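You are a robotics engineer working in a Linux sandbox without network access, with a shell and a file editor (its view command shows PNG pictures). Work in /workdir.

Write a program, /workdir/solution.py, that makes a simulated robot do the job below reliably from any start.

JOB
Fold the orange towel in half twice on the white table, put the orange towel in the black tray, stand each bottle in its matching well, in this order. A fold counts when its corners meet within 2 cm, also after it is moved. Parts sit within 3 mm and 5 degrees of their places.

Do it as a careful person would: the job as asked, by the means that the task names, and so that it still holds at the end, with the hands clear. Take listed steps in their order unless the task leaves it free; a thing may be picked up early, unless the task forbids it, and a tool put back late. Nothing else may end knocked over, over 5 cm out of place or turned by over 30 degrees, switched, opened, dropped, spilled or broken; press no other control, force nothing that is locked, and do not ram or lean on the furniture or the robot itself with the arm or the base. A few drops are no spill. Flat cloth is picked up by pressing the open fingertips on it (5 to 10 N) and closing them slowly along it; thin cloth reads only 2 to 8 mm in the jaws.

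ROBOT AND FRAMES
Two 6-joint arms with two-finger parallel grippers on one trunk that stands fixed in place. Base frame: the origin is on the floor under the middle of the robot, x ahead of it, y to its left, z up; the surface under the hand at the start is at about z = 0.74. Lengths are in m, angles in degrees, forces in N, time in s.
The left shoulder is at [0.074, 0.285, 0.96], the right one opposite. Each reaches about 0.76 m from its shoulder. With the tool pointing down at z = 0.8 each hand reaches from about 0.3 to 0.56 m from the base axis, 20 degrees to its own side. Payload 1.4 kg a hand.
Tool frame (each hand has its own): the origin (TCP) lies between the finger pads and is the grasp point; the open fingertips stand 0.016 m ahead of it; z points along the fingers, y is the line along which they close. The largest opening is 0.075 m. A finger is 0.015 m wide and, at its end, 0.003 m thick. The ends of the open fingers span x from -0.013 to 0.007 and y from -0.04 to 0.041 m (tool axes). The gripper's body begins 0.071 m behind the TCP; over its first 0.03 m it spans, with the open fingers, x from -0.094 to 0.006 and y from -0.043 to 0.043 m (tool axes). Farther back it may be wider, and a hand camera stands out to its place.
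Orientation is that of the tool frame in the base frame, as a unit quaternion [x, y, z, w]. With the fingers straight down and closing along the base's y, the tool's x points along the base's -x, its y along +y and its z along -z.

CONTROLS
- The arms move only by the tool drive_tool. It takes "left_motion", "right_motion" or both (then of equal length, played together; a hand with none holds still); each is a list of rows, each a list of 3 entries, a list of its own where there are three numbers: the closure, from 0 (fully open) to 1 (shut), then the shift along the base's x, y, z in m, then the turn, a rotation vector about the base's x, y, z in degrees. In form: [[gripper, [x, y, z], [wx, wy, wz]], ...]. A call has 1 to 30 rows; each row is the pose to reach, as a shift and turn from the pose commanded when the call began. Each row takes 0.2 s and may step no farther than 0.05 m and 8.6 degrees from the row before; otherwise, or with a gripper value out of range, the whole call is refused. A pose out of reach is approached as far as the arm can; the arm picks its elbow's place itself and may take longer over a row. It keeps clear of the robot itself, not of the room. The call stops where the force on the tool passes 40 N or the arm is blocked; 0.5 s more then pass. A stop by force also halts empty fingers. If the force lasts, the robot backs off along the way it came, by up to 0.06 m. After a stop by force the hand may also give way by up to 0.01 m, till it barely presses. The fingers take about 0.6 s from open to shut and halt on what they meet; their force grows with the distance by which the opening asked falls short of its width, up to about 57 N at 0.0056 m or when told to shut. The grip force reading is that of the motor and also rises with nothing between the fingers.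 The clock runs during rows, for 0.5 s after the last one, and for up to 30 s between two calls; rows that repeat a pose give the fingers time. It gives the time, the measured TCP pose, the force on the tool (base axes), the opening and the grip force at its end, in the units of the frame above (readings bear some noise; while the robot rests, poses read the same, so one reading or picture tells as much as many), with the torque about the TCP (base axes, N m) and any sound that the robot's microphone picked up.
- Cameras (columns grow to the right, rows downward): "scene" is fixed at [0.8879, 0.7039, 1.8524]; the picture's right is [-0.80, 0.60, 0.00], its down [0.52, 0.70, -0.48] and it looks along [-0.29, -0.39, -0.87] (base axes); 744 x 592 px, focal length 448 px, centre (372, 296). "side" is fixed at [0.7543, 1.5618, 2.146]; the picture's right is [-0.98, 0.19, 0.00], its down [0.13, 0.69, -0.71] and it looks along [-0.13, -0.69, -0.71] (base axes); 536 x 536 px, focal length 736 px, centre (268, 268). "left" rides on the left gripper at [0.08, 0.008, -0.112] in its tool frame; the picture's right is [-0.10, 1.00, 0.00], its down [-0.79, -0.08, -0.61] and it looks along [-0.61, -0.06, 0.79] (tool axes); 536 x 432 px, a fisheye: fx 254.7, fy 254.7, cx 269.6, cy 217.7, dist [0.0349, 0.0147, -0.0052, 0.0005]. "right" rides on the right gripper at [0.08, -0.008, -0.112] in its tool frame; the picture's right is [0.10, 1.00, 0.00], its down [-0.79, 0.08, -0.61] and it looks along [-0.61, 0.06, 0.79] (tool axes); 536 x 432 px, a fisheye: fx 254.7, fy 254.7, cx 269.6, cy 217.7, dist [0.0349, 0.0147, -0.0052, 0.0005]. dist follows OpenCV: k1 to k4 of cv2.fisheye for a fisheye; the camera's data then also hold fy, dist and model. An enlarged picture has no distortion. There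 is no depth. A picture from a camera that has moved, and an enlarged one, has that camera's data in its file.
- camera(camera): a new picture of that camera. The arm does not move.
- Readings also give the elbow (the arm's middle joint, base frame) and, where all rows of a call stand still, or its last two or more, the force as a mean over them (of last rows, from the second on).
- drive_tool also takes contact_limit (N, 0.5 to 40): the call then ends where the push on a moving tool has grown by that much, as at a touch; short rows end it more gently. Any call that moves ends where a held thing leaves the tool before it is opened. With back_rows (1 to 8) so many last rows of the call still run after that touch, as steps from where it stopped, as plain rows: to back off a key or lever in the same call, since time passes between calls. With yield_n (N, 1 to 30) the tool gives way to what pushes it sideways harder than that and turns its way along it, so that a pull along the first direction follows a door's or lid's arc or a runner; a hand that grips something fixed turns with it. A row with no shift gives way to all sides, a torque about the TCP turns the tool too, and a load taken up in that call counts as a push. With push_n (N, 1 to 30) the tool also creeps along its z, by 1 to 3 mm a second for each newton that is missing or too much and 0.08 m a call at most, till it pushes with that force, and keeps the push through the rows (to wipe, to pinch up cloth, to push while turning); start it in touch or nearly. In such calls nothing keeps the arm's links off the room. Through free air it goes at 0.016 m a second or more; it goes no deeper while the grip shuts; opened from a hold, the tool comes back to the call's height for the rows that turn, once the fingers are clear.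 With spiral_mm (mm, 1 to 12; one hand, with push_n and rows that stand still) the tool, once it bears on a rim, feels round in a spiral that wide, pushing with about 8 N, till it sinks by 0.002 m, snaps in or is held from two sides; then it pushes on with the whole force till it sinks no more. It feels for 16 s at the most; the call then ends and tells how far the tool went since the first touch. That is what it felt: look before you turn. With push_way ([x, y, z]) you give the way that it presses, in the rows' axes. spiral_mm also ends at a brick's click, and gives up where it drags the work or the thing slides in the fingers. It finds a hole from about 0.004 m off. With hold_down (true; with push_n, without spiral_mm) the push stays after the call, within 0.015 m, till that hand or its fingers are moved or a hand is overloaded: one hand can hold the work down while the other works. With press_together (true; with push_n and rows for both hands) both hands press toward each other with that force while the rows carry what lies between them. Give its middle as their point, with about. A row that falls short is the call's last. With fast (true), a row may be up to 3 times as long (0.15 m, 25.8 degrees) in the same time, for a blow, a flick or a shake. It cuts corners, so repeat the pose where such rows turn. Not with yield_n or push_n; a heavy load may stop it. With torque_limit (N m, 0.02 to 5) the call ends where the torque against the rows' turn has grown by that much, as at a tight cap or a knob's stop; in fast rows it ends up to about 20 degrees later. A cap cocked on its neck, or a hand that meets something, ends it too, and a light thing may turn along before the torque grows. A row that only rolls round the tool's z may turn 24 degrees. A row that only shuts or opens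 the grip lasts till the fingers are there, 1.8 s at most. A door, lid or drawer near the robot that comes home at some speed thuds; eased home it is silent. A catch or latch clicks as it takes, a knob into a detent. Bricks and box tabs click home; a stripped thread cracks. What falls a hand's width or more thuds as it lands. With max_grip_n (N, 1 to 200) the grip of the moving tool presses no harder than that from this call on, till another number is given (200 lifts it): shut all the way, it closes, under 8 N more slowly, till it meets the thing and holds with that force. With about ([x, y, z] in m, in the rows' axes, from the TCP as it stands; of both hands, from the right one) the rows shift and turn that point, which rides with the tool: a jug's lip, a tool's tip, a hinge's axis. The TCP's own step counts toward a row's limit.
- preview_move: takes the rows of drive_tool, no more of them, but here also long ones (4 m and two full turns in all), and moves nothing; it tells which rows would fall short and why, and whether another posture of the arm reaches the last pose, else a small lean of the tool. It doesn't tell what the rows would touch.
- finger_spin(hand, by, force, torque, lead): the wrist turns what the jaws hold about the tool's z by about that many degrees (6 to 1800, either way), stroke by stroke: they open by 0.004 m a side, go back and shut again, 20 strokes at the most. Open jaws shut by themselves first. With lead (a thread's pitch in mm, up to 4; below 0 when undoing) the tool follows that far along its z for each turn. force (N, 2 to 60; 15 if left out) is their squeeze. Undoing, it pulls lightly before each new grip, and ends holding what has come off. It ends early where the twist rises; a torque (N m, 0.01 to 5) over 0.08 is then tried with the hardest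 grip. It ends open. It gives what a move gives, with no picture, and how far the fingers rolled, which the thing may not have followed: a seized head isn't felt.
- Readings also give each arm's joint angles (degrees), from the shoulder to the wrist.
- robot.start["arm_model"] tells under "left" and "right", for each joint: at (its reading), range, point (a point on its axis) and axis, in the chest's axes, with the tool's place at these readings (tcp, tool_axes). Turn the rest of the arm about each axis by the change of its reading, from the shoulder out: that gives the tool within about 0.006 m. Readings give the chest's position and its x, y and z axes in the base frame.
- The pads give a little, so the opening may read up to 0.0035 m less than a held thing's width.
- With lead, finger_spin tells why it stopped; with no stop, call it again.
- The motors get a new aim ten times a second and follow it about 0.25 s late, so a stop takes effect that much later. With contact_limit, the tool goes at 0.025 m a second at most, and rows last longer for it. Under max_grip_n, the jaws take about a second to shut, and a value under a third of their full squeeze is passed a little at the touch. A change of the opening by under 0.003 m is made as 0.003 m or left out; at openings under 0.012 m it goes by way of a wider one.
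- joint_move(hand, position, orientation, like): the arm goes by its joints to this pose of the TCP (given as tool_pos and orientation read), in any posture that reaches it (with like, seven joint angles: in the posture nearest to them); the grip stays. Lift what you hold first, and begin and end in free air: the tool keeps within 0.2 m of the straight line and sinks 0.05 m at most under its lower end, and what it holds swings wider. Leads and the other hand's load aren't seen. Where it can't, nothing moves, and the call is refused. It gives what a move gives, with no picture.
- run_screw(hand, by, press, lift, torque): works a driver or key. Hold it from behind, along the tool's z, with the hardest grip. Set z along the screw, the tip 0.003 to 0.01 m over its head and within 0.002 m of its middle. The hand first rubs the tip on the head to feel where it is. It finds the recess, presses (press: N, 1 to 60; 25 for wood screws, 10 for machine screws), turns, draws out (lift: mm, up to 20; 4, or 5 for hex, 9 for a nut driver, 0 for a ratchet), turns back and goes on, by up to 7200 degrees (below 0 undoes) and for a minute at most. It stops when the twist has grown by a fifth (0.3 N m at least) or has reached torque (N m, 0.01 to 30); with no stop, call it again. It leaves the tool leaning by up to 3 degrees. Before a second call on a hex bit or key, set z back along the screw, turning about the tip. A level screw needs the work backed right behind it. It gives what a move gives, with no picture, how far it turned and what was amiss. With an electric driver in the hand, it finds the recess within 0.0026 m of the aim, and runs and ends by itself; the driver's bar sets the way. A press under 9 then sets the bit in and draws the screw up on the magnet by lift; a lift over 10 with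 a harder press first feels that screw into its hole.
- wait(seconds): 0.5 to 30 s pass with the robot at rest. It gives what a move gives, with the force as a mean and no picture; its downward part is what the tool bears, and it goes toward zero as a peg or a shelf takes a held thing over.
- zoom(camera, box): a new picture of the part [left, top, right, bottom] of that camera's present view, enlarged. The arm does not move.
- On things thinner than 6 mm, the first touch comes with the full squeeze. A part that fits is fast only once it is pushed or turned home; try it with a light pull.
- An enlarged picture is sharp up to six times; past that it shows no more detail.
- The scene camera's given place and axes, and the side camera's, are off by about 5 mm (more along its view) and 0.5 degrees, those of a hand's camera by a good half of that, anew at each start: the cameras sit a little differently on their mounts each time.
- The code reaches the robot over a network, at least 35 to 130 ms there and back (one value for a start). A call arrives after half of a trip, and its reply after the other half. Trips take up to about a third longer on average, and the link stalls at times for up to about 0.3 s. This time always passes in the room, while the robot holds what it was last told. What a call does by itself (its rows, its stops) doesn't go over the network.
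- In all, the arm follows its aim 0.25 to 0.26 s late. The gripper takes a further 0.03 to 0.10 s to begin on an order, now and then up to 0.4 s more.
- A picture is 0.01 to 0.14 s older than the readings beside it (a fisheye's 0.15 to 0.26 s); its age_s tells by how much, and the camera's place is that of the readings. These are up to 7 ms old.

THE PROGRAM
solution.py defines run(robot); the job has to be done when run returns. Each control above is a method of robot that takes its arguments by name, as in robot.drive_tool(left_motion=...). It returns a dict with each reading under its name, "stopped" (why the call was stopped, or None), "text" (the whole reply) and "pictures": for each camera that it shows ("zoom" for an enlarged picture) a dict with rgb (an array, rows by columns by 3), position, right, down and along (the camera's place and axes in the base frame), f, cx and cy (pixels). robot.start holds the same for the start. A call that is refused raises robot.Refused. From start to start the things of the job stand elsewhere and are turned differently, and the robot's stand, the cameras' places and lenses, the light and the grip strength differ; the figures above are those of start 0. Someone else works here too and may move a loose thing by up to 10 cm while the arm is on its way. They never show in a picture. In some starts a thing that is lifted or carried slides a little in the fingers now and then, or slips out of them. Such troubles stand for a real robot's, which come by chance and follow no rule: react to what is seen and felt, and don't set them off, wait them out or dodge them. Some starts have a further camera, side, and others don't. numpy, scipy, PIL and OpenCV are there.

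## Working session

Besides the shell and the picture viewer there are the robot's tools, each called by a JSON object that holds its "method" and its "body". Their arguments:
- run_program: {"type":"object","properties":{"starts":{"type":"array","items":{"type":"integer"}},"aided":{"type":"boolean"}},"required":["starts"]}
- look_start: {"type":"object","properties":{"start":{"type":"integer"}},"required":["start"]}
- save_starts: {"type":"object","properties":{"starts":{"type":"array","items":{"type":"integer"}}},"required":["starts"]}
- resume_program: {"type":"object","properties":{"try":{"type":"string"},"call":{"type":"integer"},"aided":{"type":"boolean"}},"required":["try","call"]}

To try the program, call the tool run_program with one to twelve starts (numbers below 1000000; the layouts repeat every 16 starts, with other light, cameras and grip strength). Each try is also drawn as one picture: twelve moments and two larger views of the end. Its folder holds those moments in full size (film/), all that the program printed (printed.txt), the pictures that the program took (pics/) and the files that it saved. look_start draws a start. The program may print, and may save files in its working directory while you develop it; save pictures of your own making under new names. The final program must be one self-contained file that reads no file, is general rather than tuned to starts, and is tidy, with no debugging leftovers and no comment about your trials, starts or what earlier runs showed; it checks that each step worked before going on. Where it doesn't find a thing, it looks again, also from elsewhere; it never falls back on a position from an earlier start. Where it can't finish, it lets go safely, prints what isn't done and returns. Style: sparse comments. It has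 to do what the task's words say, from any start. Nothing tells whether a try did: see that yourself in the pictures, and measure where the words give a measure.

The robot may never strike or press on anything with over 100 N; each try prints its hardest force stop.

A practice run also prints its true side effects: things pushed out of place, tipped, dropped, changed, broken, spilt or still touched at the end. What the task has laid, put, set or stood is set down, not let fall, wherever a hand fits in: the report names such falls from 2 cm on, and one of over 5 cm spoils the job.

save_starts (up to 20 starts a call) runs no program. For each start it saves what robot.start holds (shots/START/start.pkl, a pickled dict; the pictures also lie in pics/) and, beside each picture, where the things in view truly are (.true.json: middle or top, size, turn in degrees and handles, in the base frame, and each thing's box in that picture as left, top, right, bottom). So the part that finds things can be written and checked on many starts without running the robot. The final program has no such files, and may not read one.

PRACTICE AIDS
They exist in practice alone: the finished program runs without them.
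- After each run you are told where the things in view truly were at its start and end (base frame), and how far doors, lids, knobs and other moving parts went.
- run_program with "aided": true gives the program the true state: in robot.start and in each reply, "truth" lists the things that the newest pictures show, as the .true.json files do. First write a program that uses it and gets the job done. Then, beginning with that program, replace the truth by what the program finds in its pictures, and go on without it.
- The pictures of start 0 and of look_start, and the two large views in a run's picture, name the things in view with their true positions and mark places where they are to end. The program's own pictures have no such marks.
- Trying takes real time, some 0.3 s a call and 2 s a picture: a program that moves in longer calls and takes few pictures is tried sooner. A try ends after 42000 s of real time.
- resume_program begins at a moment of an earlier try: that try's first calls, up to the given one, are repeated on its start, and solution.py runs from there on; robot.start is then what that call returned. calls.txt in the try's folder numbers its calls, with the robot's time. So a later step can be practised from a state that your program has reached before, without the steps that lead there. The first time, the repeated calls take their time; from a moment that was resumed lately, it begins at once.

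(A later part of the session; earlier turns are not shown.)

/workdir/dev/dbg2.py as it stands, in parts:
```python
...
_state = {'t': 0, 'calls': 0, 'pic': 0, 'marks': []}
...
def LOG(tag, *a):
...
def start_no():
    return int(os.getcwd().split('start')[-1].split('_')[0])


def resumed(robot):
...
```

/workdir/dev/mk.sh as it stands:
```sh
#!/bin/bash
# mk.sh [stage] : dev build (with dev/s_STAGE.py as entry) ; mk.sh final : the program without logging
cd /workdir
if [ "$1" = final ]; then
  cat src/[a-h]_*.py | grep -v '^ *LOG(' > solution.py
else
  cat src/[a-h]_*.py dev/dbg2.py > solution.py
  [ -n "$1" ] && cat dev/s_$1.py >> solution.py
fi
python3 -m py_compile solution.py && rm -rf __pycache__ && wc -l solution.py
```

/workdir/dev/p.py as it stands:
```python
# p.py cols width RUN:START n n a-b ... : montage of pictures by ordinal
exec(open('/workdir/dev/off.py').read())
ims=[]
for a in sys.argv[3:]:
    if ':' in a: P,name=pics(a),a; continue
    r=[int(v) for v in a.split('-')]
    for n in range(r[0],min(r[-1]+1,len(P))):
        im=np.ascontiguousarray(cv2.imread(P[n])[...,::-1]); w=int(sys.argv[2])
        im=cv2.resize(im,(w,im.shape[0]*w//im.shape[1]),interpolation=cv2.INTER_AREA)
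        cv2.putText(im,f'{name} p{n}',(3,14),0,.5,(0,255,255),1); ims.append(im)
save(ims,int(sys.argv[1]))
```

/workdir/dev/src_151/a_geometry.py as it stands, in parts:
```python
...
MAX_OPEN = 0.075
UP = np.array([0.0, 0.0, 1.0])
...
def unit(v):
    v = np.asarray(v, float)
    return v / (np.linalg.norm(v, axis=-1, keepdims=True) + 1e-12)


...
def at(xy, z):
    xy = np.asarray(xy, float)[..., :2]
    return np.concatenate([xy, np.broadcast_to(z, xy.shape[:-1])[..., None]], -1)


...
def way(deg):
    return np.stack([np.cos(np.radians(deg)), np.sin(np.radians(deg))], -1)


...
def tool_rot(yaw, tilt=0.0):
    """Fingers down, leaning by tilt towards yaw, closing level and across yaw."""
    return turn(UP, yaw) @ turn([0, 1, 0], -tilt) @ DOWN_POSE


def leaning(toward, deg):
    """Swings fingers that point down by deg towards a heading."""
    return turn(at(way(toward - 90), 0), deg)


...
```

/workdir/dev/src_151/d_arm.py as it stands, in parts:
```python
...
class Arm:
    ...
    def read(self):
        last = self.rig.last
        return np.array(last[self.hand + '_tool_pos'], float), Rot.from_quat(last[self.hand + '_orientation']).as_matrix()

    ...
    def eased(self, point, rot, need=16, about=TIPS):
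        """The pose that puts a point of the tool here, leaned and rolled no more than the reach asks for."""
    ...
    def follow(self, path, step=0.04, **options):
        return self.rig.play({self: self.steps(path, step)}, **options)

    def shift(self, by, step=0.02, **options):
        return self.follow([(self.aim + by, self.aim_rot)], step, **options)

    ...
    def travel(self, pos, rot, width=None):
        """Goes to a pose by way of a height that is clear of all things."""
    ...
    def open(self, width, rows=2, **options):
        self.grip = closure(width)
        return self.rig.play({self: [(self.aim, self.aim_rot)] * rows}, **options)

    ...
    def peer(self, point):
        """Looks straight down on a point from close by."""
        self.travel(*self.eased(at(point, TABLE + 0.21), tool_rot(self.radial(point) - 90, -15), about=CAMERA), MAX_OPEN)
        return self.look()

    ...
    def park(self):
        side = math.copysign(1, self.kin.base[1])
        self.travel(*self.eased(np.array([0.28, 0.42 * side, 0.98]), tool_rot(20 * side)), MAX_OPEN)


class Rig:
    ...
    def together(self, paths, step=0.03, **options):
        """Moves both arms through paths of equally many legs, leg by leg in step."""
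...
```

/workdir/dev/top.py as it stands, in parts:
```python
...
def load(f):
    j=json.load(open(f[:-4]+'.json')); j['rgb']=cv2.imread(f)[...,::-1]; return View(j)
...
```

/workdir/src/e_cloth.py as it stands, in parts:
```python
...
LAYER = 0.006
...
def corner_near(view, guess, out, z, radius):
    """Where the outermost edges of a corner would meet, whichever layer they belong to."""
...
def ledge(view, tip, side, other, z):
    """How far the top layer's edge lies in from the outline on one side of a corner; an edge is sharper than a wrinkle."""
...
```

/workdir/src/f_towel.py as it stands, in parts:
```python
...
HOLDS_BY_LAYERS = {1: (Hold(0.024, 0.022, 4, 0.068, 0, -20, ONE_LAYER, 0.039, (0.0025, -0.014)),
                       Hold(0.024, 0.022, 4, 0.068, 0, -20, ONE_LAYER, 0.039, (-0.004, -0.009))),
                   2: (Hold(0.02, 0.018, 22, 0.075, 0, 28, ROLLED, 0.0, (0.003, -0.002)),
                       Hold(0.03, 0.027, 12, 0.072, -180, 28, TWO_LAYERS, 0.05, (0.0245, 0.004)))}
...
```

```bash
cd /workdir && cat > dev/s_in.py <<'EOF'

import glob, re


def earlier(run):
    d = f'/workdir/runs/{run}_start{start_no()}'
    want = {195: 2, 198: 2, 199: 1, 201: 1, 207: 2}[start_no()]
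    P = [pickle.load(open(f, 'rb'))['args'] for f in sorted(glob.glob(d + '/peer_*.pkl'), key=lambda f: int(f.split('_')[-1][:-4]))]
    P = [p for p in P if p[2] == want][:2]
    L = open(d + '/log.txt').read().split('] gap')[want - 1]
    return want, P[0][0], P[1][0], P[0][1] + 135, float(re.findall(r'touch right floor (\S+)', L)[-1]), P[0][3]


def stage(robot):
    rig, tray = resumed(robot)
    _state['most'] = 120
    layers, r, l, across, rig.right.floor, rig.left.floor = earlier(151)
    left, ahead = rig.left, way(across - 90)
    sign = {rig.right: 1, left: -1}
    holds = dict(zip(sign, HOLDS_BY_LAYERS[layers]))
    tilt = {rig.right: 24, left: 0 if layers == 1 else 28}
    lower = {rig.right: r, left: l} if layers == 1 else {left: l}
    z = left.floor + 2 * LAYER * layers

    def check():
        worst = 0
        for arm in lower:
            view, sides = left.peer(lower[arm]), way([across - 90, across - 90 - 90 * sign[arm]])
            LOG('view', 'peer', view, lower[arm], across - 90 - 45 * sign[arm], layers, left.floor)
            tip = corner_near(view, lower[arm], unit(sides.sum(0)), [z, z], 0.07)
            e = [ledge(view, tip, *pair, z) for pair in (sides, sides[::-1])]
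            LOG('gap', 1000 * np.array(e), 1000 * (tip - lower[arm]))
            lower[arm], worst = tip, max(worst, e[0])
        return worst

    for extra in (0.005, 0.002, -0.001, -0.004, None):
        if check() < 0.013 or extra is None:
            break
        h = 0.011 * layers + extra
        pose = lambda arm, short, height, sag: arm.eased(at(lower[arm] + np.array([-short, 0.022 * sign[arm]]) @ way([across - 90, across]), arm.floor + height) + sag,
                                                         leaning(across - 90, 20) @ tool_rot(across + holds[arm].yaw, tilt[arm]))
        for arm in list(lower)[::-1]:
            arm.travel(*pose(arm, 0.125, h + 0.05, 0), 0)
        rig.together({arm: [pose(arm, 0.115, h + 0.02, 0)] for arm in lower}, 0.01)
        sag = {arm: arm.aim - arm.pos for arm in lower}
        rig.together({arm: [pose(arm, s, h, sag[arm]) for s in (0.11, 0.07)] for arm in lower}, 0.008)
        LOG('low', extra, [(1000 * (arm.lowest - arm.floor), arm.force) for arm in lower])
        LOG('snap', rig, at(sum(lower.values()) / len(lower) - 0.06 * ahead, 0.77), 0.22 / layers)
        rig.together({arm: [pose(arm, s, h + u, sag[arm]) for s, u in ((0.045, 0), (0.02, 0.008), (0.005, 0.012), (0.005, 0.1))] for arm in lower}, 0.008)
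        rig.right.park()
EOF
bash dev/mk.sh in
```

```text
2235 solution.py
```

{"method": "resume_program", "body": {"try": "151_start199", "call": 169, "aided": true}}

```text
start 199: the program ran to its end; ended at 309 s after 22 calls; force stops 0; side effects: none; picture: runs/152_start199/film.png
truly, at the start (base frame, m): orange towel middle [0.398, 0.407, 0.759], its own corners [[0.324, 0.462, 0.743], [0.294, 0.348, 0.743], [0.573, 0.357, 0.745], [0.408, 0.523, 0.743]], 31% lying open; white table top [0.55, 0.115, 0.74], turned -90.0 degrees; black tray top [0.37, -0.108, 0.744], turned -90.0 degrees; glaze bottle middle [0.327, -0.305, 0.795], turned 20.0 degrees; polish bottle middle [0.395, -0.37, 0.795], turned 10.0 degrees; sealant bottle middle [0.257, -0.414, 0.79], turned 83.0 degrees; compound bottle middle [0.481, -0.403, 0.79], turned 16.0 degrees; wax bottle middle [0.638, -0.307, 0.785], turned 86.0 degrees; black tray middle [0.37, -0.075, 0.755], turned -90.0 degrees; timing belt middle [0.43, -0.735, 0.751], turned 0.0 degrees
truly, at the end (base frame, m): orange towel middle [0.355, 0.288, 0.746], its own corners [[0.422, 0.46, 0.761], [0.458, 0.118, 0.758], [0.454, 0.127, 0.749], [0.424, 0.475, 0.743]], 51% lying open; white table top [0.55, 0.115, 0.74], turned -90.0 degrees; black tray top [0.37, -0.108, 0.744], turned -90.0 degrees; glaze bottle middle [0.327, -0.305, 0.795], turned 20.0 degrees; polish bottle middle [0.395, -0.37, 0.795], turned 10.0 degrees; sealant bottle middle [0.257, -0.414, 0.79], turned 83.0 degrees; compound bottle middle [0.481, -0.403, 0.79], turned 16.0 degrees; wax bottle middle [0.638, -0.307, 0.785], turned 86.0 degrees; timing belt middle [0.43, -0.735, 0.751], turned 0.0 degrees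; black tray middle [0.37, -0.075, 0.755], turned -90.0 degrees
```

{"method": "resume_program", "body": {"try": "151_start198", "call": 233, "aided": true}}

```text
start 198: the program ran to its end; ended at 397 s after 31 calls; force stops 0; side effects: none; picture: runs/153_start198/film.png
truly, at the start (base frame, m): orange towel middle [0.469, 0.289, 0.76], its own corners [[0.447, 0.352, 0.743], [0.341, 0.279, 0.743], [0.599, 0.153, 0.746], [0.488, 0.399, 0.746]], 35% lying open; white table top [0.6, 0.065, 0.74], turned -90.0 degrees; black tray top [0.42, -0.158, 0.744], turned -90.0 degrees; glaze bottle middle [0.252, -0.382, 0.795], turned -143.0 degrees; polish bottle middle [0.349, -0.343, 0.795], turned -166.0 degrees; sealant bottle middle [0.665, -0.273, 0.79], turned 138.0 degrees; compound bottle middle [0.419, -0.407, 0.79], turned -111.0 degrees; wax bottle middle [0.562, -0.37, 0.785], turned 127.0 degrees; black tray middle [0.42, -0.125, 0.755], turned -90.0 degrees
truly, at the end (base frame, m): orange towel middle [0.405, 0.149, 0.752], its own corners [[0.52, 0.177, 0.759], [0.522, 0.182, 0.751], [0.52, 0.18, 0.743], [0.502, 0.18, 0.768]], 27% lying open; white table top [0.6, 0.065, 0.74], turned -90.0 degrees; black tray top [0.42, -0.158, 0.744], turned -90.0 degrees; glaze bottle middle [0.252, -0.382, 0.795], turned -143.0 degrees; polish bottle middle [0.349, -0.343, 0.795], turned -166.0 degrees; sealant bottle middle [0.665, -0.273, 0.79], turned 138.0 degrees; compound bottle middle [0.419, -0.407, 0.79], turned -111.0 degrees; wax bottle middle [0.562, -0.37, 0.785], turned 127.0 degrees; black tray middle [0.42, -0.125, 0.755], turned -90.0 degrees
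```

```bash
cd /workdir; for d in runs/15[23]_*; do echo $d; grep -v raw $d/log.txt | cut -c1-200; done
```

```text
runs/152_start199
[3 p1] gap [29.5  0. ] [29.2  3.8] ((454 127 751) (-57 -18 14) (424 474 743) (-64 -14 12))
[6 p2] mount left [ 2.7  1.5 -2.4] 0.8333
[6 p2] gap [34.  0.] [ 1.4999 -1.3678] ((454 127 751) (-57 -18 14) (424 474 743) (-64 -14 12))
[11 p2] low 0.0050 ((15.4576 [ 0.8  3.8 -0.7]) (17.1286 [-1.4 -0.7 -0.8]))
[12 p3] snap (454 127 751) (-57 -18 14) (424 474 743) (-63 -14 12)
[18 p4] gap [1. 0.] [ 5.8 -5.3] ((454 127 749) (4 -9 9) (424 475 743) (-2 -15 18))
[21 p5] mount left [ 2.5  1.5 -2.8] 0.9667
[21 p5] gap [4.  9.5] [-0.667  -0.2528] ((454 127 749) (4 -9 9) (424 475 743) (-2 -15 18))
[21 p5] end 309.3000
runs/153_start198
[3 p1] mount left [-0.  -1.3  7. ] 1.0000
[3 p1] gap [37.   1.5] [1.5 4.6] (ALL 39 (427 236 743) ((0 3 8) (1 -2 16) (-36 -11 23)))
[6 p1] low 0.0050 ((23.1611 [-1.4  0.2  1.4]))
[7 p2] snap ALL 36 (428 235 743) ((0 4 8) (1 -2 16) (-32 -12 25))
[12 p3] gap [25.   1.5] [ 2.5 -1.5] (ALL 26 (431 234 743) ((1 4 8) (1 -2 16) (-21 -10 25)))
[15 p3] low 0.0020 ((22.6802 [-0.6 -1.1  2.7]))
[16 p4] snap ALL 26 (433 234 743) ((1 3 8) (1 -2 16) (-21 -11 26))
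[21 p5] gap [17.5  9. ] [21.2 -4.6] (ALL 20 (457 226 743) ((1 3 8) (1 -3 16) (-16 -7 25)))
[24 p5] low -0.0010 ((17.8299 [-5.5  1.9  2.9]))
[25 p6] snap ALL 21 (494 199 743) ((2 3 8) (0 -3 16) (-18 -3 25))
[30 p7] crash Traceback (most recent call last):
  File "solution.py", line 2167, in run
    globals().get('stage', _run)(Proxy(robot))
    ~~~~~~~~~~~~~~~~~~~~~~~~~~~~^^^^^^^^^^^^^^
  File "solution.py", line 2222, in stage
    if check() < 0.013 or extra is None:
       ~~~~~^^
  File "solution.py", line 2216, in check
    e = [ledge(view, tip, *pair, z) for pair in (sides, sides[::-1])]
         ~~~~~^^^^^^^^^^^^^^^^^^^^^
  File "solution.py", line 911, in ledge
    line = tip - rows[:, None, None] * (other + slope * side) - (depths[:, None] - 0.022 * slope) * side
           ~~~~^~~~~~~~~~~~~~~~~~~~~~~~~~~~~~~~~~~~~~~~~~~~~~
TypeError: unsupported operand type(s) for -: 'NoneType' and 'float'
```

```bash
cd /workdir && python3 dev/p.py 4 460 153:198 1-5 151:198 56-58 
```

```text
(no output)
```

View /tmp/m.png

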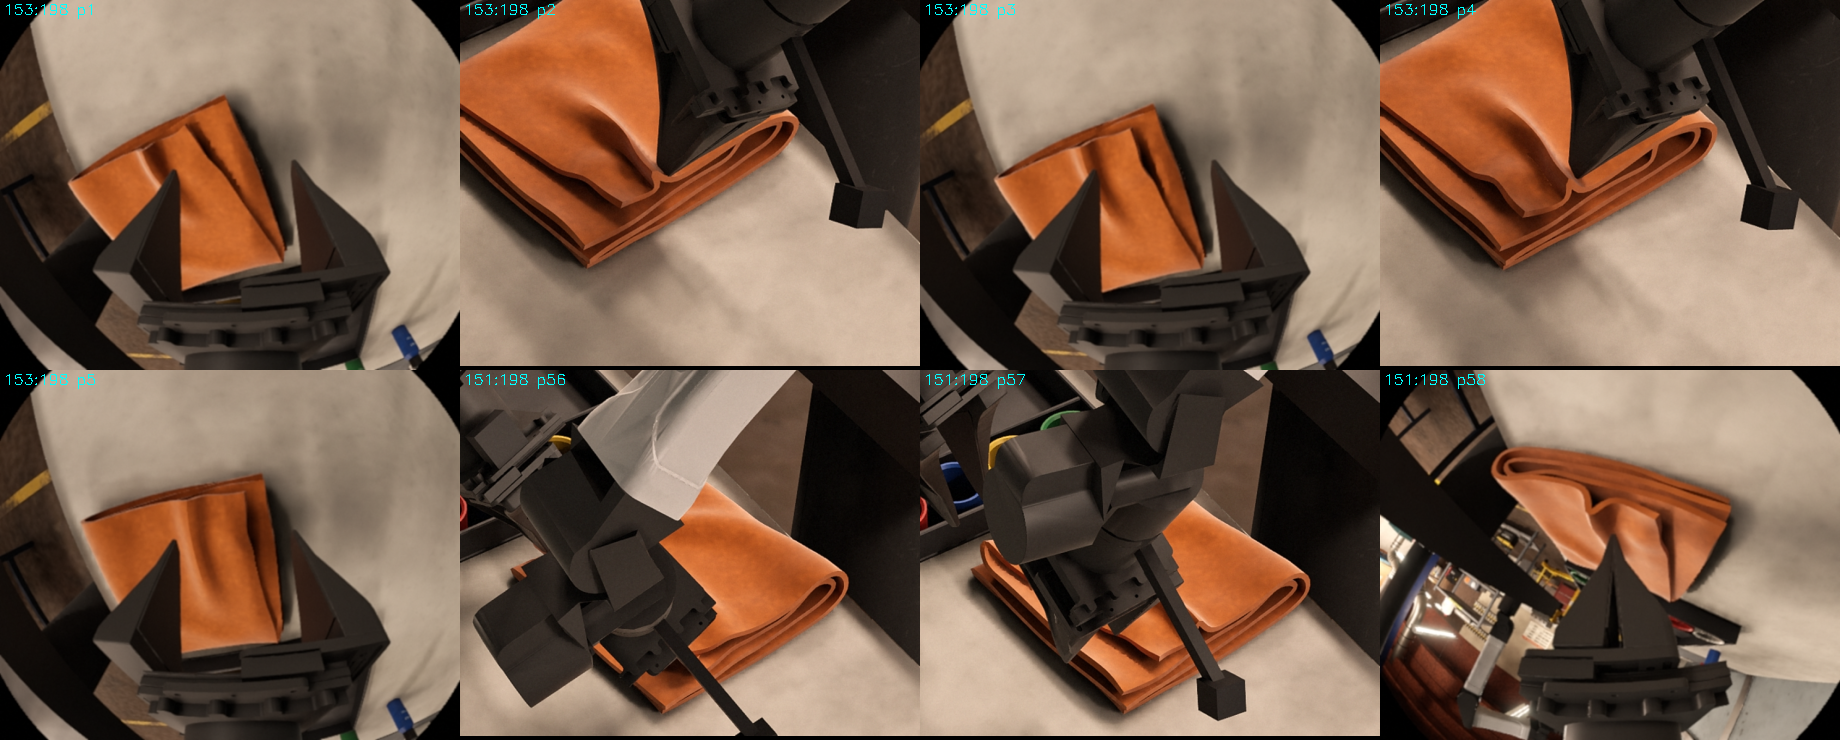

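```bash
cd /workdir && sed -i 's/for extra in (0.005, 0.002, -0.001, -0.004, None)/for extra in (0.005, 0.005, 0.005, None)/; s/leaning(across - 90, 20) @/leaning(across - 90, -25) @/' dev/s_in.py && bash dev/mk.sh in
```

```text
2235 solution.py
```

{"method": "resume_program", "body": {"try": "151_start198", "call": 233, "aided": true}}

```text
start 198: the program ran to its end; ended at 364 s after 13 calls; force stops 0; side effects: none; picture: runs/154_start198/film.png
truly, at the start (base frame, m): orange towel middle [0.469, 0.289, 0.76], its own corners [[0.447, 0.352, 0.743], [0.341, 0.279, 0.743], [0.599, 0.153, 0.746], [0.488, 0.399, 0.746]], 35% lying open; white table top [0.6, 0.065, 0.74], turned -90.0 degrees; black tray top [0.42, -0.158, 0.744], turned -90.0 degrees; glaze bottle middle [0.252, -0.382, 0.795], turned -143.0 degrees; polish bottle middle [0.349, -0.343, 0.795], turned -166.0 degrees; sealant bottle middle [0.665, -0.273, 0.79], turned 138.0 degrees; compound bottle middle [0.419, -0.407, 0.79], turned -111.0 degrees; wax bottle middle [0.562, -0.37, 0.785], turned 127.0 degrees; black tray middle [0.42, -0.125, 0.755], turned -90.0 degrees
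truly, at the end (base frame, m): orange towel middle [0.361, 0.145, 0.753], its own corners [[0.445, 0.229, 0.759], [0.445, 0.234, 0.75], [0.444, 0.231, 0.743], [0.44, 0.213, 0.768]], 25% lying open; white table top [0.6, 0.065, 0.74], turned -90.0 degrees; black tray top [0.42, -0.158, 0.744], turned -90.0 degrees; glaze bottle middle [0.252, -0.382, 0.795], turned -143.0 degrees; polish bottle middle [0.349, -0.343, 0.795], turned -166.0 degrees; sealant bottle middle [0.665, -0.273, 0.79], turned 138.0 degrees; compound bottle middle [0.419, -0.407, 0.79], turned -111.0 degrees; wax bottle middle [0.562, -0.37, 0.785], turned 127.0 degrees; black tray middle [0.42, -0.125, 0.755], turned -90.0 degrees
```

```bash
cd /workdir; for d in runs/154_*; do echo $d; grep -v raw $d/log.txt | cut -c1-200; done; python3 dev/p.py 4 460 154:198 1-7
```

```text
runs/154_start198
[3 p1] mount left [-0.3 -1.   6.9] 1.0000
[3 p1] gap [36.5  2. ] [1.5 4.7] (ALL 39 (427 236 743) ((0 3 8) (1 -2 16) (-36 -11 23)))
[6 p1] low 0.0050 ((25.2674 [-5.3 -0.7  0.8]))
[7 p2] snap ALL 34 (430 235 743) ((1 3 8) (2 -3 16) (-29 -13 25))
[12 p3] gap [ 0. 15.] [13.4 -3.5] (ALL 22 (444 231 743) ((1 3 7) (1 -2 16) (-4 -18 25)))
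[12 p3] end 364.1000
```

```bash
cd /workdir && sed -i 's/np.array(\[-short, 0.022 \* sign\[arm\]\])/np.array([-short, (0.008 + 0.4 * short) * sign[arm]])/' dev/s_in.py && bash dev/mk.sh in
```

```text
2235 solution.py
```

{"method": "resume_program", "body": {"try": "151_start198", "call": 233, "aided": true}}

```text
start 198: the program ran to its end; ended at 399 s after 31 calls; force stops 0; side effects: none; picture: runs/155_start198/film.png
truly, at the start (base frame, m): orange towel middle [0.469, 0.289, 0.76], its own corners [[0.447, 0.352, 0.743], [0.341, 0.279, 0.743], [0.599, 0.153, 0.746], [0.488, 0.399, 0.746]], 35% lying open; white table top [0.6, 0.065, 0.74], turned -90.0 degrees; black tray top [0.42, -0.158, 0.744], turned -90.0 degrees; glaze bottle middle [0.252, -0.382, 0.795], turned -143.0 degrees; polish bottle middle [0.349, -0.343, 0.795], turned -166.0 degrees; sealant bottle middle [0.665, -0.273, 0.79], turned 138.0 degrees; compound bottle middle [0.419, -0.407, 0.79], turned -111.0 degrees; wax bottle middle [0.562, -0.37, 0.785], turned 127.0 degrees; black tray middle [0.42, -0.125, 0.755], turned -90.0 degrees
truly, at the end (base frame, m): orange towel middle [0.431, 0.191, 0.752], its own corners [[0.541, 0.231, 0.758], [0.543, 0.236, 0.751], [0.541, 0.234, 0.743], [0.516, 0.248, 0.767]], 27% lying open; white table top [0.6, 0.065, 0.74], turned -90.0 degrees; black tray top [0.42, -0.158, 0.744], turned -90.0 degrees; glaze bottle middle [0.252, -0.382, 0.795], turned -143.0 degrees; polish bottle middle [0.349, -0.343, 0.795], turned -166.0 degrees; sealant bottle middle [0.665, -0.273, 0.79], turned 138.0 degrees; compound bottle middle [0.419, -0.407, 0.79], turned -111.0 degrees; wax bottle middle [0.562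, -0.37, 0.785], turned 127.0 degrees; black tray middle [0.42, -0.125, 0.755], turned -90.0 degrees
```

{"method": "resume_program", "body": {"try": "151_start199", "call": 169, "aided": true}}

```text
start 199: the program ran to its end; ended at 311 s after 21 calls; force stops 0; side effects: none; picture: runs/156_start199/film.png
truly, at the start (base frame, m): orange towel middle [0.398, 0.407, 0.759], its own corners [[0.324, 0.462, 0.743], [0.294, 0.348, 0.743], [0.573, 0.357, 0.745], [0.408, 0.523, 0.743]], 31% lying open; white table top [0.55, 0.115, 0.74], turned -90.0 degrees; black tray top [0.37, -0.108, 0.744], turned -90.0 degrees; glaze bottle middle [0.327, -0.305, 0.795], turned 20.0 degrees; polish bottle middle [0.395, -0.37, 0.795], turned 10.0 degrees; sealant bottle middle [0.257, -0.414, 0.79], turned 83.0 degrees; compound bottle middle [0.481, -0.403, 0.79], turned 16.0 degrees; wax bottle middle [0.638, -0.307, 0.785], turned 86.0 degrees; black tray middle [0.37, -0.075, 0.755], turned -90.0 degrees; timing belt middle [0.43, -0.735, 0.751], turned 0.0 degrees
truly, at the end (base frame, m): orange towel middle [0.363, 0.285, 0.746], its own corners [[0.423, 0.466, 0.756], [0.472, 0.118, 0.761], [0.469, 0.124, 0.749], [0.422, 0.476, 0.743]], 52% lying open; white table top [0.55, 0.115, 0.74], turned -90.0 degrees; black tray top [0.37, -0.108, 0.744], turned -90.0 degrees; glaze bottle middle [0.327, -0.305, 0.795], turned 20.0 degrees; polish bottle middle [0.395, -0.37, 0.795], turned 10.0 degrees; sealant bottle middle [0.257, -0.414, 0.79], turned 83.0 degrees; compound bottle middle [0.481, -0.403, 0.79], turned 16.0 degrees; wax bottle middle [0.638, -0.307, 0.785], turned 86.0 degrees; timing belt middle [0.43, -0.735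, 0.751], turned 0.0 degrees; black tray middle [0.37, -0.075, 0.755], turned -90.0 degrees
```

```bash
cd /workdir; for d in runs/15[56]_*; do echo $d; grep -v raw $d/log.txt | cut -c1-200; done; python3 dev/p.py 4 460 154:198 2-3 155:198 2-3 156:199 3-5
```

```text
runs/155_start198
[3 p1] mount left [-0.3 -1.   6.9] 1.0000
[3 p1] gap [36.5  2. ] [1.5 4.7] (ALL 39 (427 236 743) ((0 3 8) (1 -2 16) (-36 -11 23)))
[6 p1] low 0.0050 ((25.5733 [-1.7 -0.5  0. ]))
[7 p2] snap ALL 38 (435 235 743) ((1 3 8) (2 -2 16) (-35 -8 24))
[12 p3] gap [31.5  2. ] [35.5 -0.1] (ALL 36 (469 230 743) ((2 3 8) (1 -2 16) (-34 1 24)))
[15 p3] low 0.0050 ((25.3879 [-6.2  0.5  1.3]))
[16 p4] snap ALL 36 (473 229 743) ((2 3 8) (1 -2 16) (-34 2 24))
[21 p5] gap [26.5  0. ] [31.4  1.5] (ALL 32 (504 229 743) ((2 2 8) (0 -3 16) (-29 8 24)))
[24 p5] low 0.0050 ((25.2120 [-3.6  0.2 -0.1]))
[25 p6] snap ALL 33 (512 228 743) ((2 3 8) (1 -3 16) (-29 10 25))
[30 p7] gap [20.  0.] [33.  10.3] (ALL 30 (541 234 743) ((2 2 8) (0 -3 15) (-25 14 24)))
[30 p7] end 399.4000
runs/156_start199
[3 p1] gap [30.  0.] [29.7  3.6] ((454 127 751) (-57 -18 14) (424 474 743) (-64 -14 12))
[6 p2] mount left [ 3.   1.6 -2.2] 0.8667
[6 p2] gap [33.5  0. ] [ 1.5 -2.3] ((454 127 751) (-57 -18 14) (424 474 743) (-64 -14 12))
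[10 p2] low 0.0050 ((15.3426 [-0.5  0.1 -0.3]) (15.3998 [-3.5 -1.7  1. ]))
[11 p3] snap (454 127 751) (-57 -18 14) (424 474 743) (-57 -13 12)
[17 p4] gap [0. 0.] [20.7 -6.3] ((469 124 749) (3 -6 12) (422 476 743) (1 -10 13))
[20 p5] mount left [ 2.6  1.4 -3.2] 0.9667
[20 p5] gap [ 0. 10.] [-1.4  1.7] ((469 124 749) (3 -6 12) (422 476 743) (1 -10 13))
[20 p5] end 310.8000
```

View /tmp/m.png

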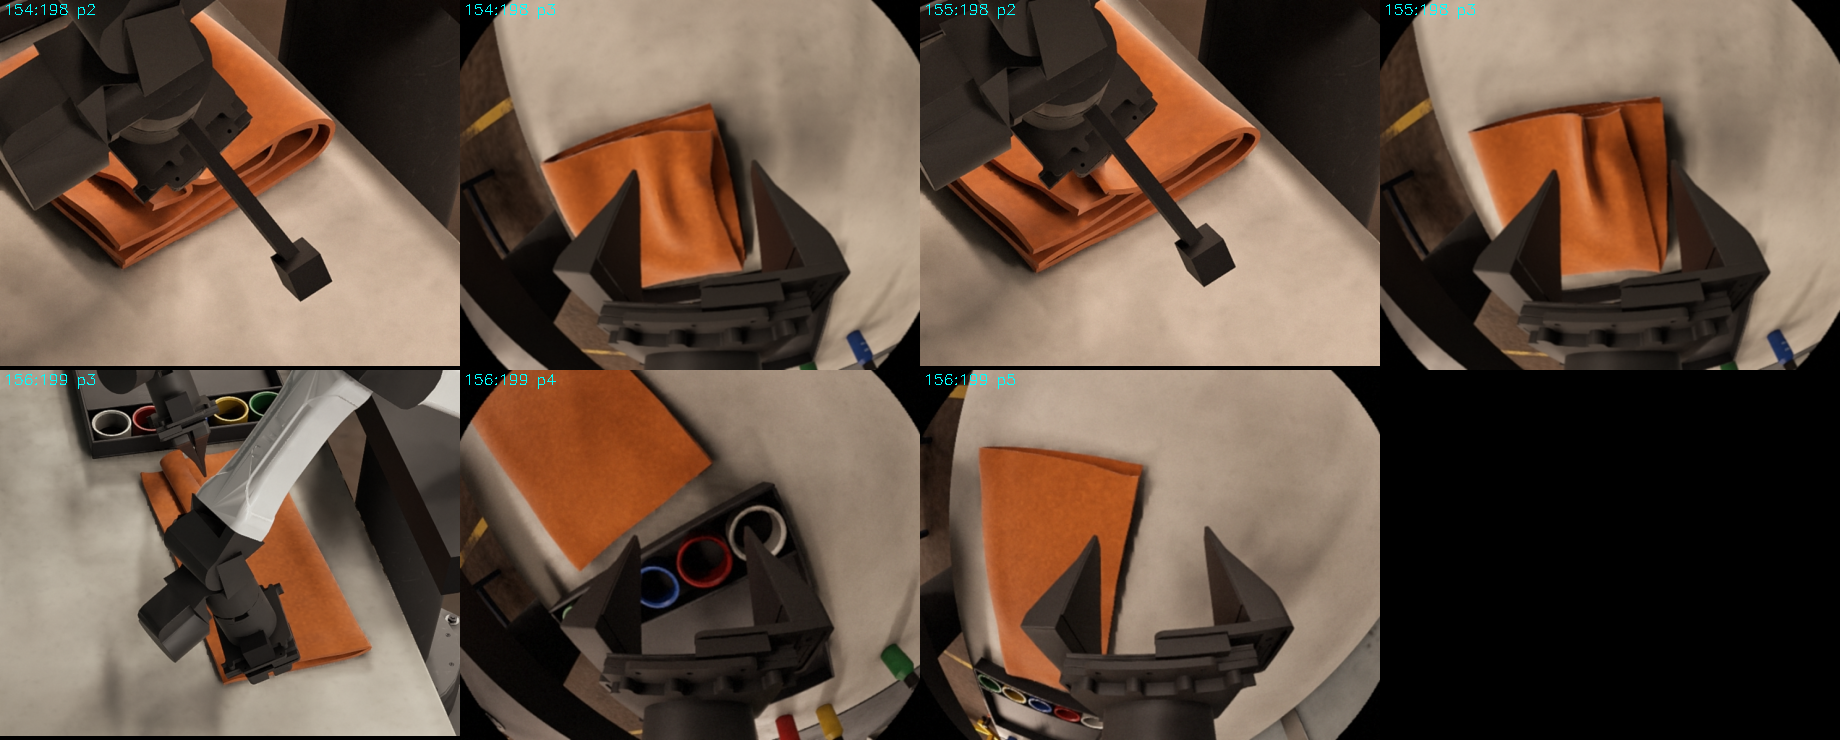

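```bash
cd /workdir && python3 - <<'EOF'
s=open('dev/s_in.py').read()
s=s.replace("(0.008 + 0.4 * short) * sign[arm]","(0.017 + 0.1 * short) * sign[arm]")
s=s.replace("""        for arm in list(lower)[::-1]:
""","""        if layers == 2:
            R = rig.right
            pin = lambda z: R.eased(at(lower[left] + np.array([-0.095, -0.135]) @ way([across - 90, across]), R.floor + z), tool_rot(across, 28))
            R.travel(*pin(0.07), MAX_OPEN)
            R.follow([pin(0.03), pin(-0.004)], 0.01)
            LOG('pin', 1000 * (R.lowest - R.floor), R.force)
        for arm in list(lower)[::-1]:
""")
open('dev/s_in.py','w').write(s)
EOF
bash dev/mk.sh in
```

```text
2241 solution.py
```

{"method": "resume_program", "body": {"try": "151_start198", "call": 233, "aided": true}}

```text
start 198: the program ran to its end; ended at 419 s after 37 calls; force stops 0; side effects: none; picture: runs/157_start198/film.png
truly, at the start (base frame, m): orange towel middle [0.469, 0.289, 0.76], its own corners [[0.447, 0.352, 0.743], [0.341, 0.279, 0.743], [0.599, 0.153, 0.746], [0.488, 0.399, 0.746]], 35% lying open; white table top [0.6, 0.065, 0.74], turned -90.0 degrees; black tray top [0.42, -0.158, 0.744], turned -90.0 degrees; glaze bottle middle [0.252, -0.382, 0.795], turned -143.0 degrees; polish bottle middle [0.349, -0.343, 0.795], turned -166.0 degrees; sealant bottle middle [0.665, -0.273, 0.79], turned 138.0 degrees; compound bottle middle [0.419, -0.407, 0.79], turned -111.0 degrees; wax bottle middle [0.562, -0.37, 0.785], turned 127.0 degrees; black tray middle [0.42, -0.125, 0.755], turned -90.0 degrees
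truly, at the end (base frame, m): orange towel middle [0.389, 0.163, 0.752], its own corners [[0.496, 0.215, 0.759], [0.498, 0.22, 0.751], [0.496, 0.218, 0.743], [0.478, 0.218, 0.768]], 27% lying open; white table top [0.6, 0.065, 0.74], turned -90.0 degrees; black tray top [0.42, -0.158, 0.744], turned -90.0 degrees; glaze bottle middle [0.252, -0.382, 0.795], turned -143.0 degrees; polish bottle middle [0.349, -0.343, 0.795], turned -166.0 degrees; sealant bottle middle [0.665, -0.273, 0.79], turned 138.0 degrees; compound bottle middle [0.419, -0.407, 0.79], turned -111.0 degrees; wax bottle middle [0.562, -0.37, 0.785], turned 127.0 degrees; black tray middle [0.42, -0.125, 0.755], turned -90.0 degrees
```

```bash
cd /workdir; for d in runs/157_*; do echo $d; grep -v raw $d/log.txt | cut -c1-200; done; python3 dev/p.py 4 460 157:198 2-5
```

```text
runs/157_start198
[3 p1] mount left [-0.6 -1.2  7.2] 1.0000
[3 p1] gap [36.5  1.5] [1.5 4.2] (ALL 39 (427 236 743) ((0 3 8) (1 -2 16) (-36 -11 23)))
[4 p1] call right astray [ -13.1 -105.3  119.6] 23.8000 right hand out of reach, approached as far as the arm can: row 15 (row 15: the arm would meet the other arm; short by 0.018 m and 4.0 degrees)
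[5 p1] call right astray [ -12.2 -104.7  192.2] 23.8000 right hand out of reach, approached as far as the arm can: row 1 (row 1: the arm would meet the other arm; short by 0.009 m and 1.0 degrees)
[5 p1] pin 181.6221 [-2.5 -2.1 -1.7]
[6 p1] call left astray [105.4 -20.   51. ] 54.0000 left hand out of reach, approached as far as the arm can: row 3 (row 3: the arm would meet the other arm; short by 0.036 m and 0.0 degrees)
[8 p1] low 0.0050 ((24.0659 [-2.6 -1.5  0.9]))
[9 p2] snap ALL 36 (430 235 743) ((1 3 8) (2 -2 16) (-32 -11 25))
[14 p3] gap [21.5  8.5] [21.2 -3.6] (ALL 23 (453 228 743) ((1 3 8) (1 -2 16) (-20 -7 25)))
[15 p3] call right astray [-15.3 -94.5 115.6] 21.8000 right hand out of reach, approached as far as the arm can: row 15 (row 15: the arm would meet the other arm; short by 0.012 m and 3.0 degrees)
[16 p3] call right astray [-14.3 -93.9 189.6] 21.7000 right hand out of reach, approached as far as the arm can: row 1 (row 1: the arm would meet the other arm; short by 0.008 m and 1.0 degrees)
[16 p3] pin 179.0753 [-1.  -1.2  1. ]
[17 p3] call left astray [ 86.6 -12.   23.1] 53.8000 left hand out of reach, approached as far as the arm can: row 2 (row 2: the arm would meet the other arm; short by 0.036 m and 0.0 degrees)
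[19 p3] low 0.0050 ((25.0811 [-5.9 -0.4  0.8]))
[20 p4] snap ALL 23 (453 228 743) ((1 3 8) (1 -2 16) (-20 -7 25))
[25 p5] gap [18.5  8. ] [16.6 -2.2] (ALL 21 (472 224 743) ((1 3 8) (1 -2 16) (-19 -3 24)))
[26 p5] call right astray [-17.3 -97.2 116. ] 22.4000 right hand out of reach, approached as far as the arm can: row 15 (row 15: the arm would meet the other arm; short by 0.015 m and 3.0 degrees)
[27 p5] call right astray [-17.2 -97.2 190. ] 22.4000 right hand out of reach, approached as far as the arm can: row 1 (row 1: the arm would meet the other arm; short by 0.01 m and 1.0 degrees)
[27 p5] pin 179.4035 [-1.5 -2.6 -0.2]
[28 p5] call left astray [ 93.2 -16.7  44.1] 54.1000 left hand out of reach, approached as far as the arm can: row 2 (row 2: the arm would meet the other arm; short by 0.015 m and 0.0 degrees)
[30 p5] low 0.0050 ((24.8275 [-2.3 -0.2  1.4]))
[31 p6] snap ALL 21 (472 224 743) ((1 3 8) (1 -2 16) (-19 -3 25))
[36 p7] gap [16.  6.] [20.4 -2.6] (ALL 20 (496 218 743) ((2 2 8) (0 -3 16) (-18 0 25)))
[36 p7] end 418.8000
```

```bash
cd /workdir && python3 - <<'EOF'
s=open('dev/s_in.py').read()
a="""        for arm in list(lower)[::-1]:
            arm.travel(*pose(arm, 0.125, h + 0.05, 0), 0)
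"""
s=s.replace(a,'').replace("        if layers == 2:\n",a+"        if layers == 2:\n")
s=s.replace("        rig.right.park()\n","        rig.right.shift(UP * 0.05)\n        rig.right.park()\n")
open('dev/s_in.py','w').write(s)
EOF
bash dev/mk.sh in
```

```text
2242 solution.py
```

{"method": "resume_program", "body": {"try": "151_start198", "call": 233, "aided": true}}

```text
start 198: the program ran to its end; ended at 436 s after 40 calls; force stops 0; side effects: none; picture: runs/158_start198/film.png
truly, at the start (base frame, m): orange towel middle [0.469, 0.289, 0.76], its own corners [[0.447, 0.352, 0.743], [0.341, 0.279, 0.743], [0.599, 0.153, 0.746], [0.488, 0.399, 0.746]], 35% lying open; white table top [0.6, 0.065, 0.74], turned -90.0 degrees; black tray top [0.42, -0.158, 0.744], turned -90.0 degrees; glaze bottle middle [0.252, -0.382, 0.795], turned -143.0 degrees; polish bottle middle [0.349, -0.343, 0.795], turned -166.0 degrees; sealant bottle middle [0.665, -0.273, 0.79], turned 138.0 degrees; compound bottle middle [0.419, -0.407, 0.79], turned -111.0 degrees; wax bottle middle [0.562, -0.37, 0.785], turned 127.0 degrees; black tray middle [0.42, -0.125, 0.755], turned -90.0 degrees
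truly, at the end (base frame, m): orange towel middle [0.358, 0.147, 0.752], its own corners [[0.44, 0.235, 0.759], [0.439, 0.241, 0.75], [0.438, 0.237, 0.743], [0.42, 0.231, 0.767]], 26% lying open; white table top [0.6, 0.065, 0.74], turned -90.0 degrees; black tray top [0.42, -0.158, 0.744], turned -90.0 degrees; glaze bottle middle [0.252, -0.382, 0.795], turned -143.0 degrees; polish bottle middle [0.349, -0.343, 0.795], turned -166.0 degrees; sealant bottle middle [0.665, -0.273, 0.79], turned 138.0 degrees; compound bottle middle [0.419, -0.407, 0.79], turned -111.0 degrees; wax bottle middle [0.562, -0.37, 0.785], turned 127.0 degrees; black tray middle [0.42, -0.125, 0.755], turned -90.0 degrees
```

```bash
cd /workdir; for d in runs/158_*; do echo $d; grep -v raw $d/log.txt | cut -c1-200; done; python3 dev/p.py 4 460 158:198 2-5
```

```text
runs/158_start198
[3 p1] mount left [-0.3 -1.   6.9] 1.0000
[3 p1] gap [36.5  2. ] [1.5 4.7] (ALL 39 (427 236 743) ((0 3 8) (1 -2 16) (-36 -11 23)))
[6 p1] pin 11.8866 [-2.  -2.6  5.2]
[8 p1] low 0.0050 ((25.5413 [-5.7 -0.3  0.9]))
[9 p2] snap ALL 33 (428 237 743) ((0 4 8) (1 -2 16) (-28 -13 25))
[15 p3] gap [22.5  1.5] [4.3 0. ] (ALL 22 (432 236 743) ((0 3 7) (1 -2 16) (-18 -10 26)))
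[18 p3] pin 12.0033 [-0.8 -2.2  6.1]
[20 p3] low 0.0050 ((26.1228 [-2.9  0.4 -0.1]))
[21 p4] snap ALL 23 (432 238 743) ((1 3 8) (2 -2 16) (-18 -10 27))
[27 p5] gap [21.   4.5] [3.  0.8] (ALL 22 (435 237 743) ((1 3 7) (2 -2 16) (-18 -8 25)))
[30 p5] pin 11.4640 [-1.5 -1.5  6.9]
[32 p5] low 0.0050 ((25.8741 [-3.5 -0.5  0.3]))
[33 p6] snap ALL 22 (436 238 743) ((0 4 8) (2 -2 16) (-19 -8 26))
[39 p7] gap [21.   3.5] [2.8 0.1] (ALL 21 (438 237 743) ((1 4 7) (2 -2 16) (-18 -6 24)))
[39 p7] end 436.0000
```

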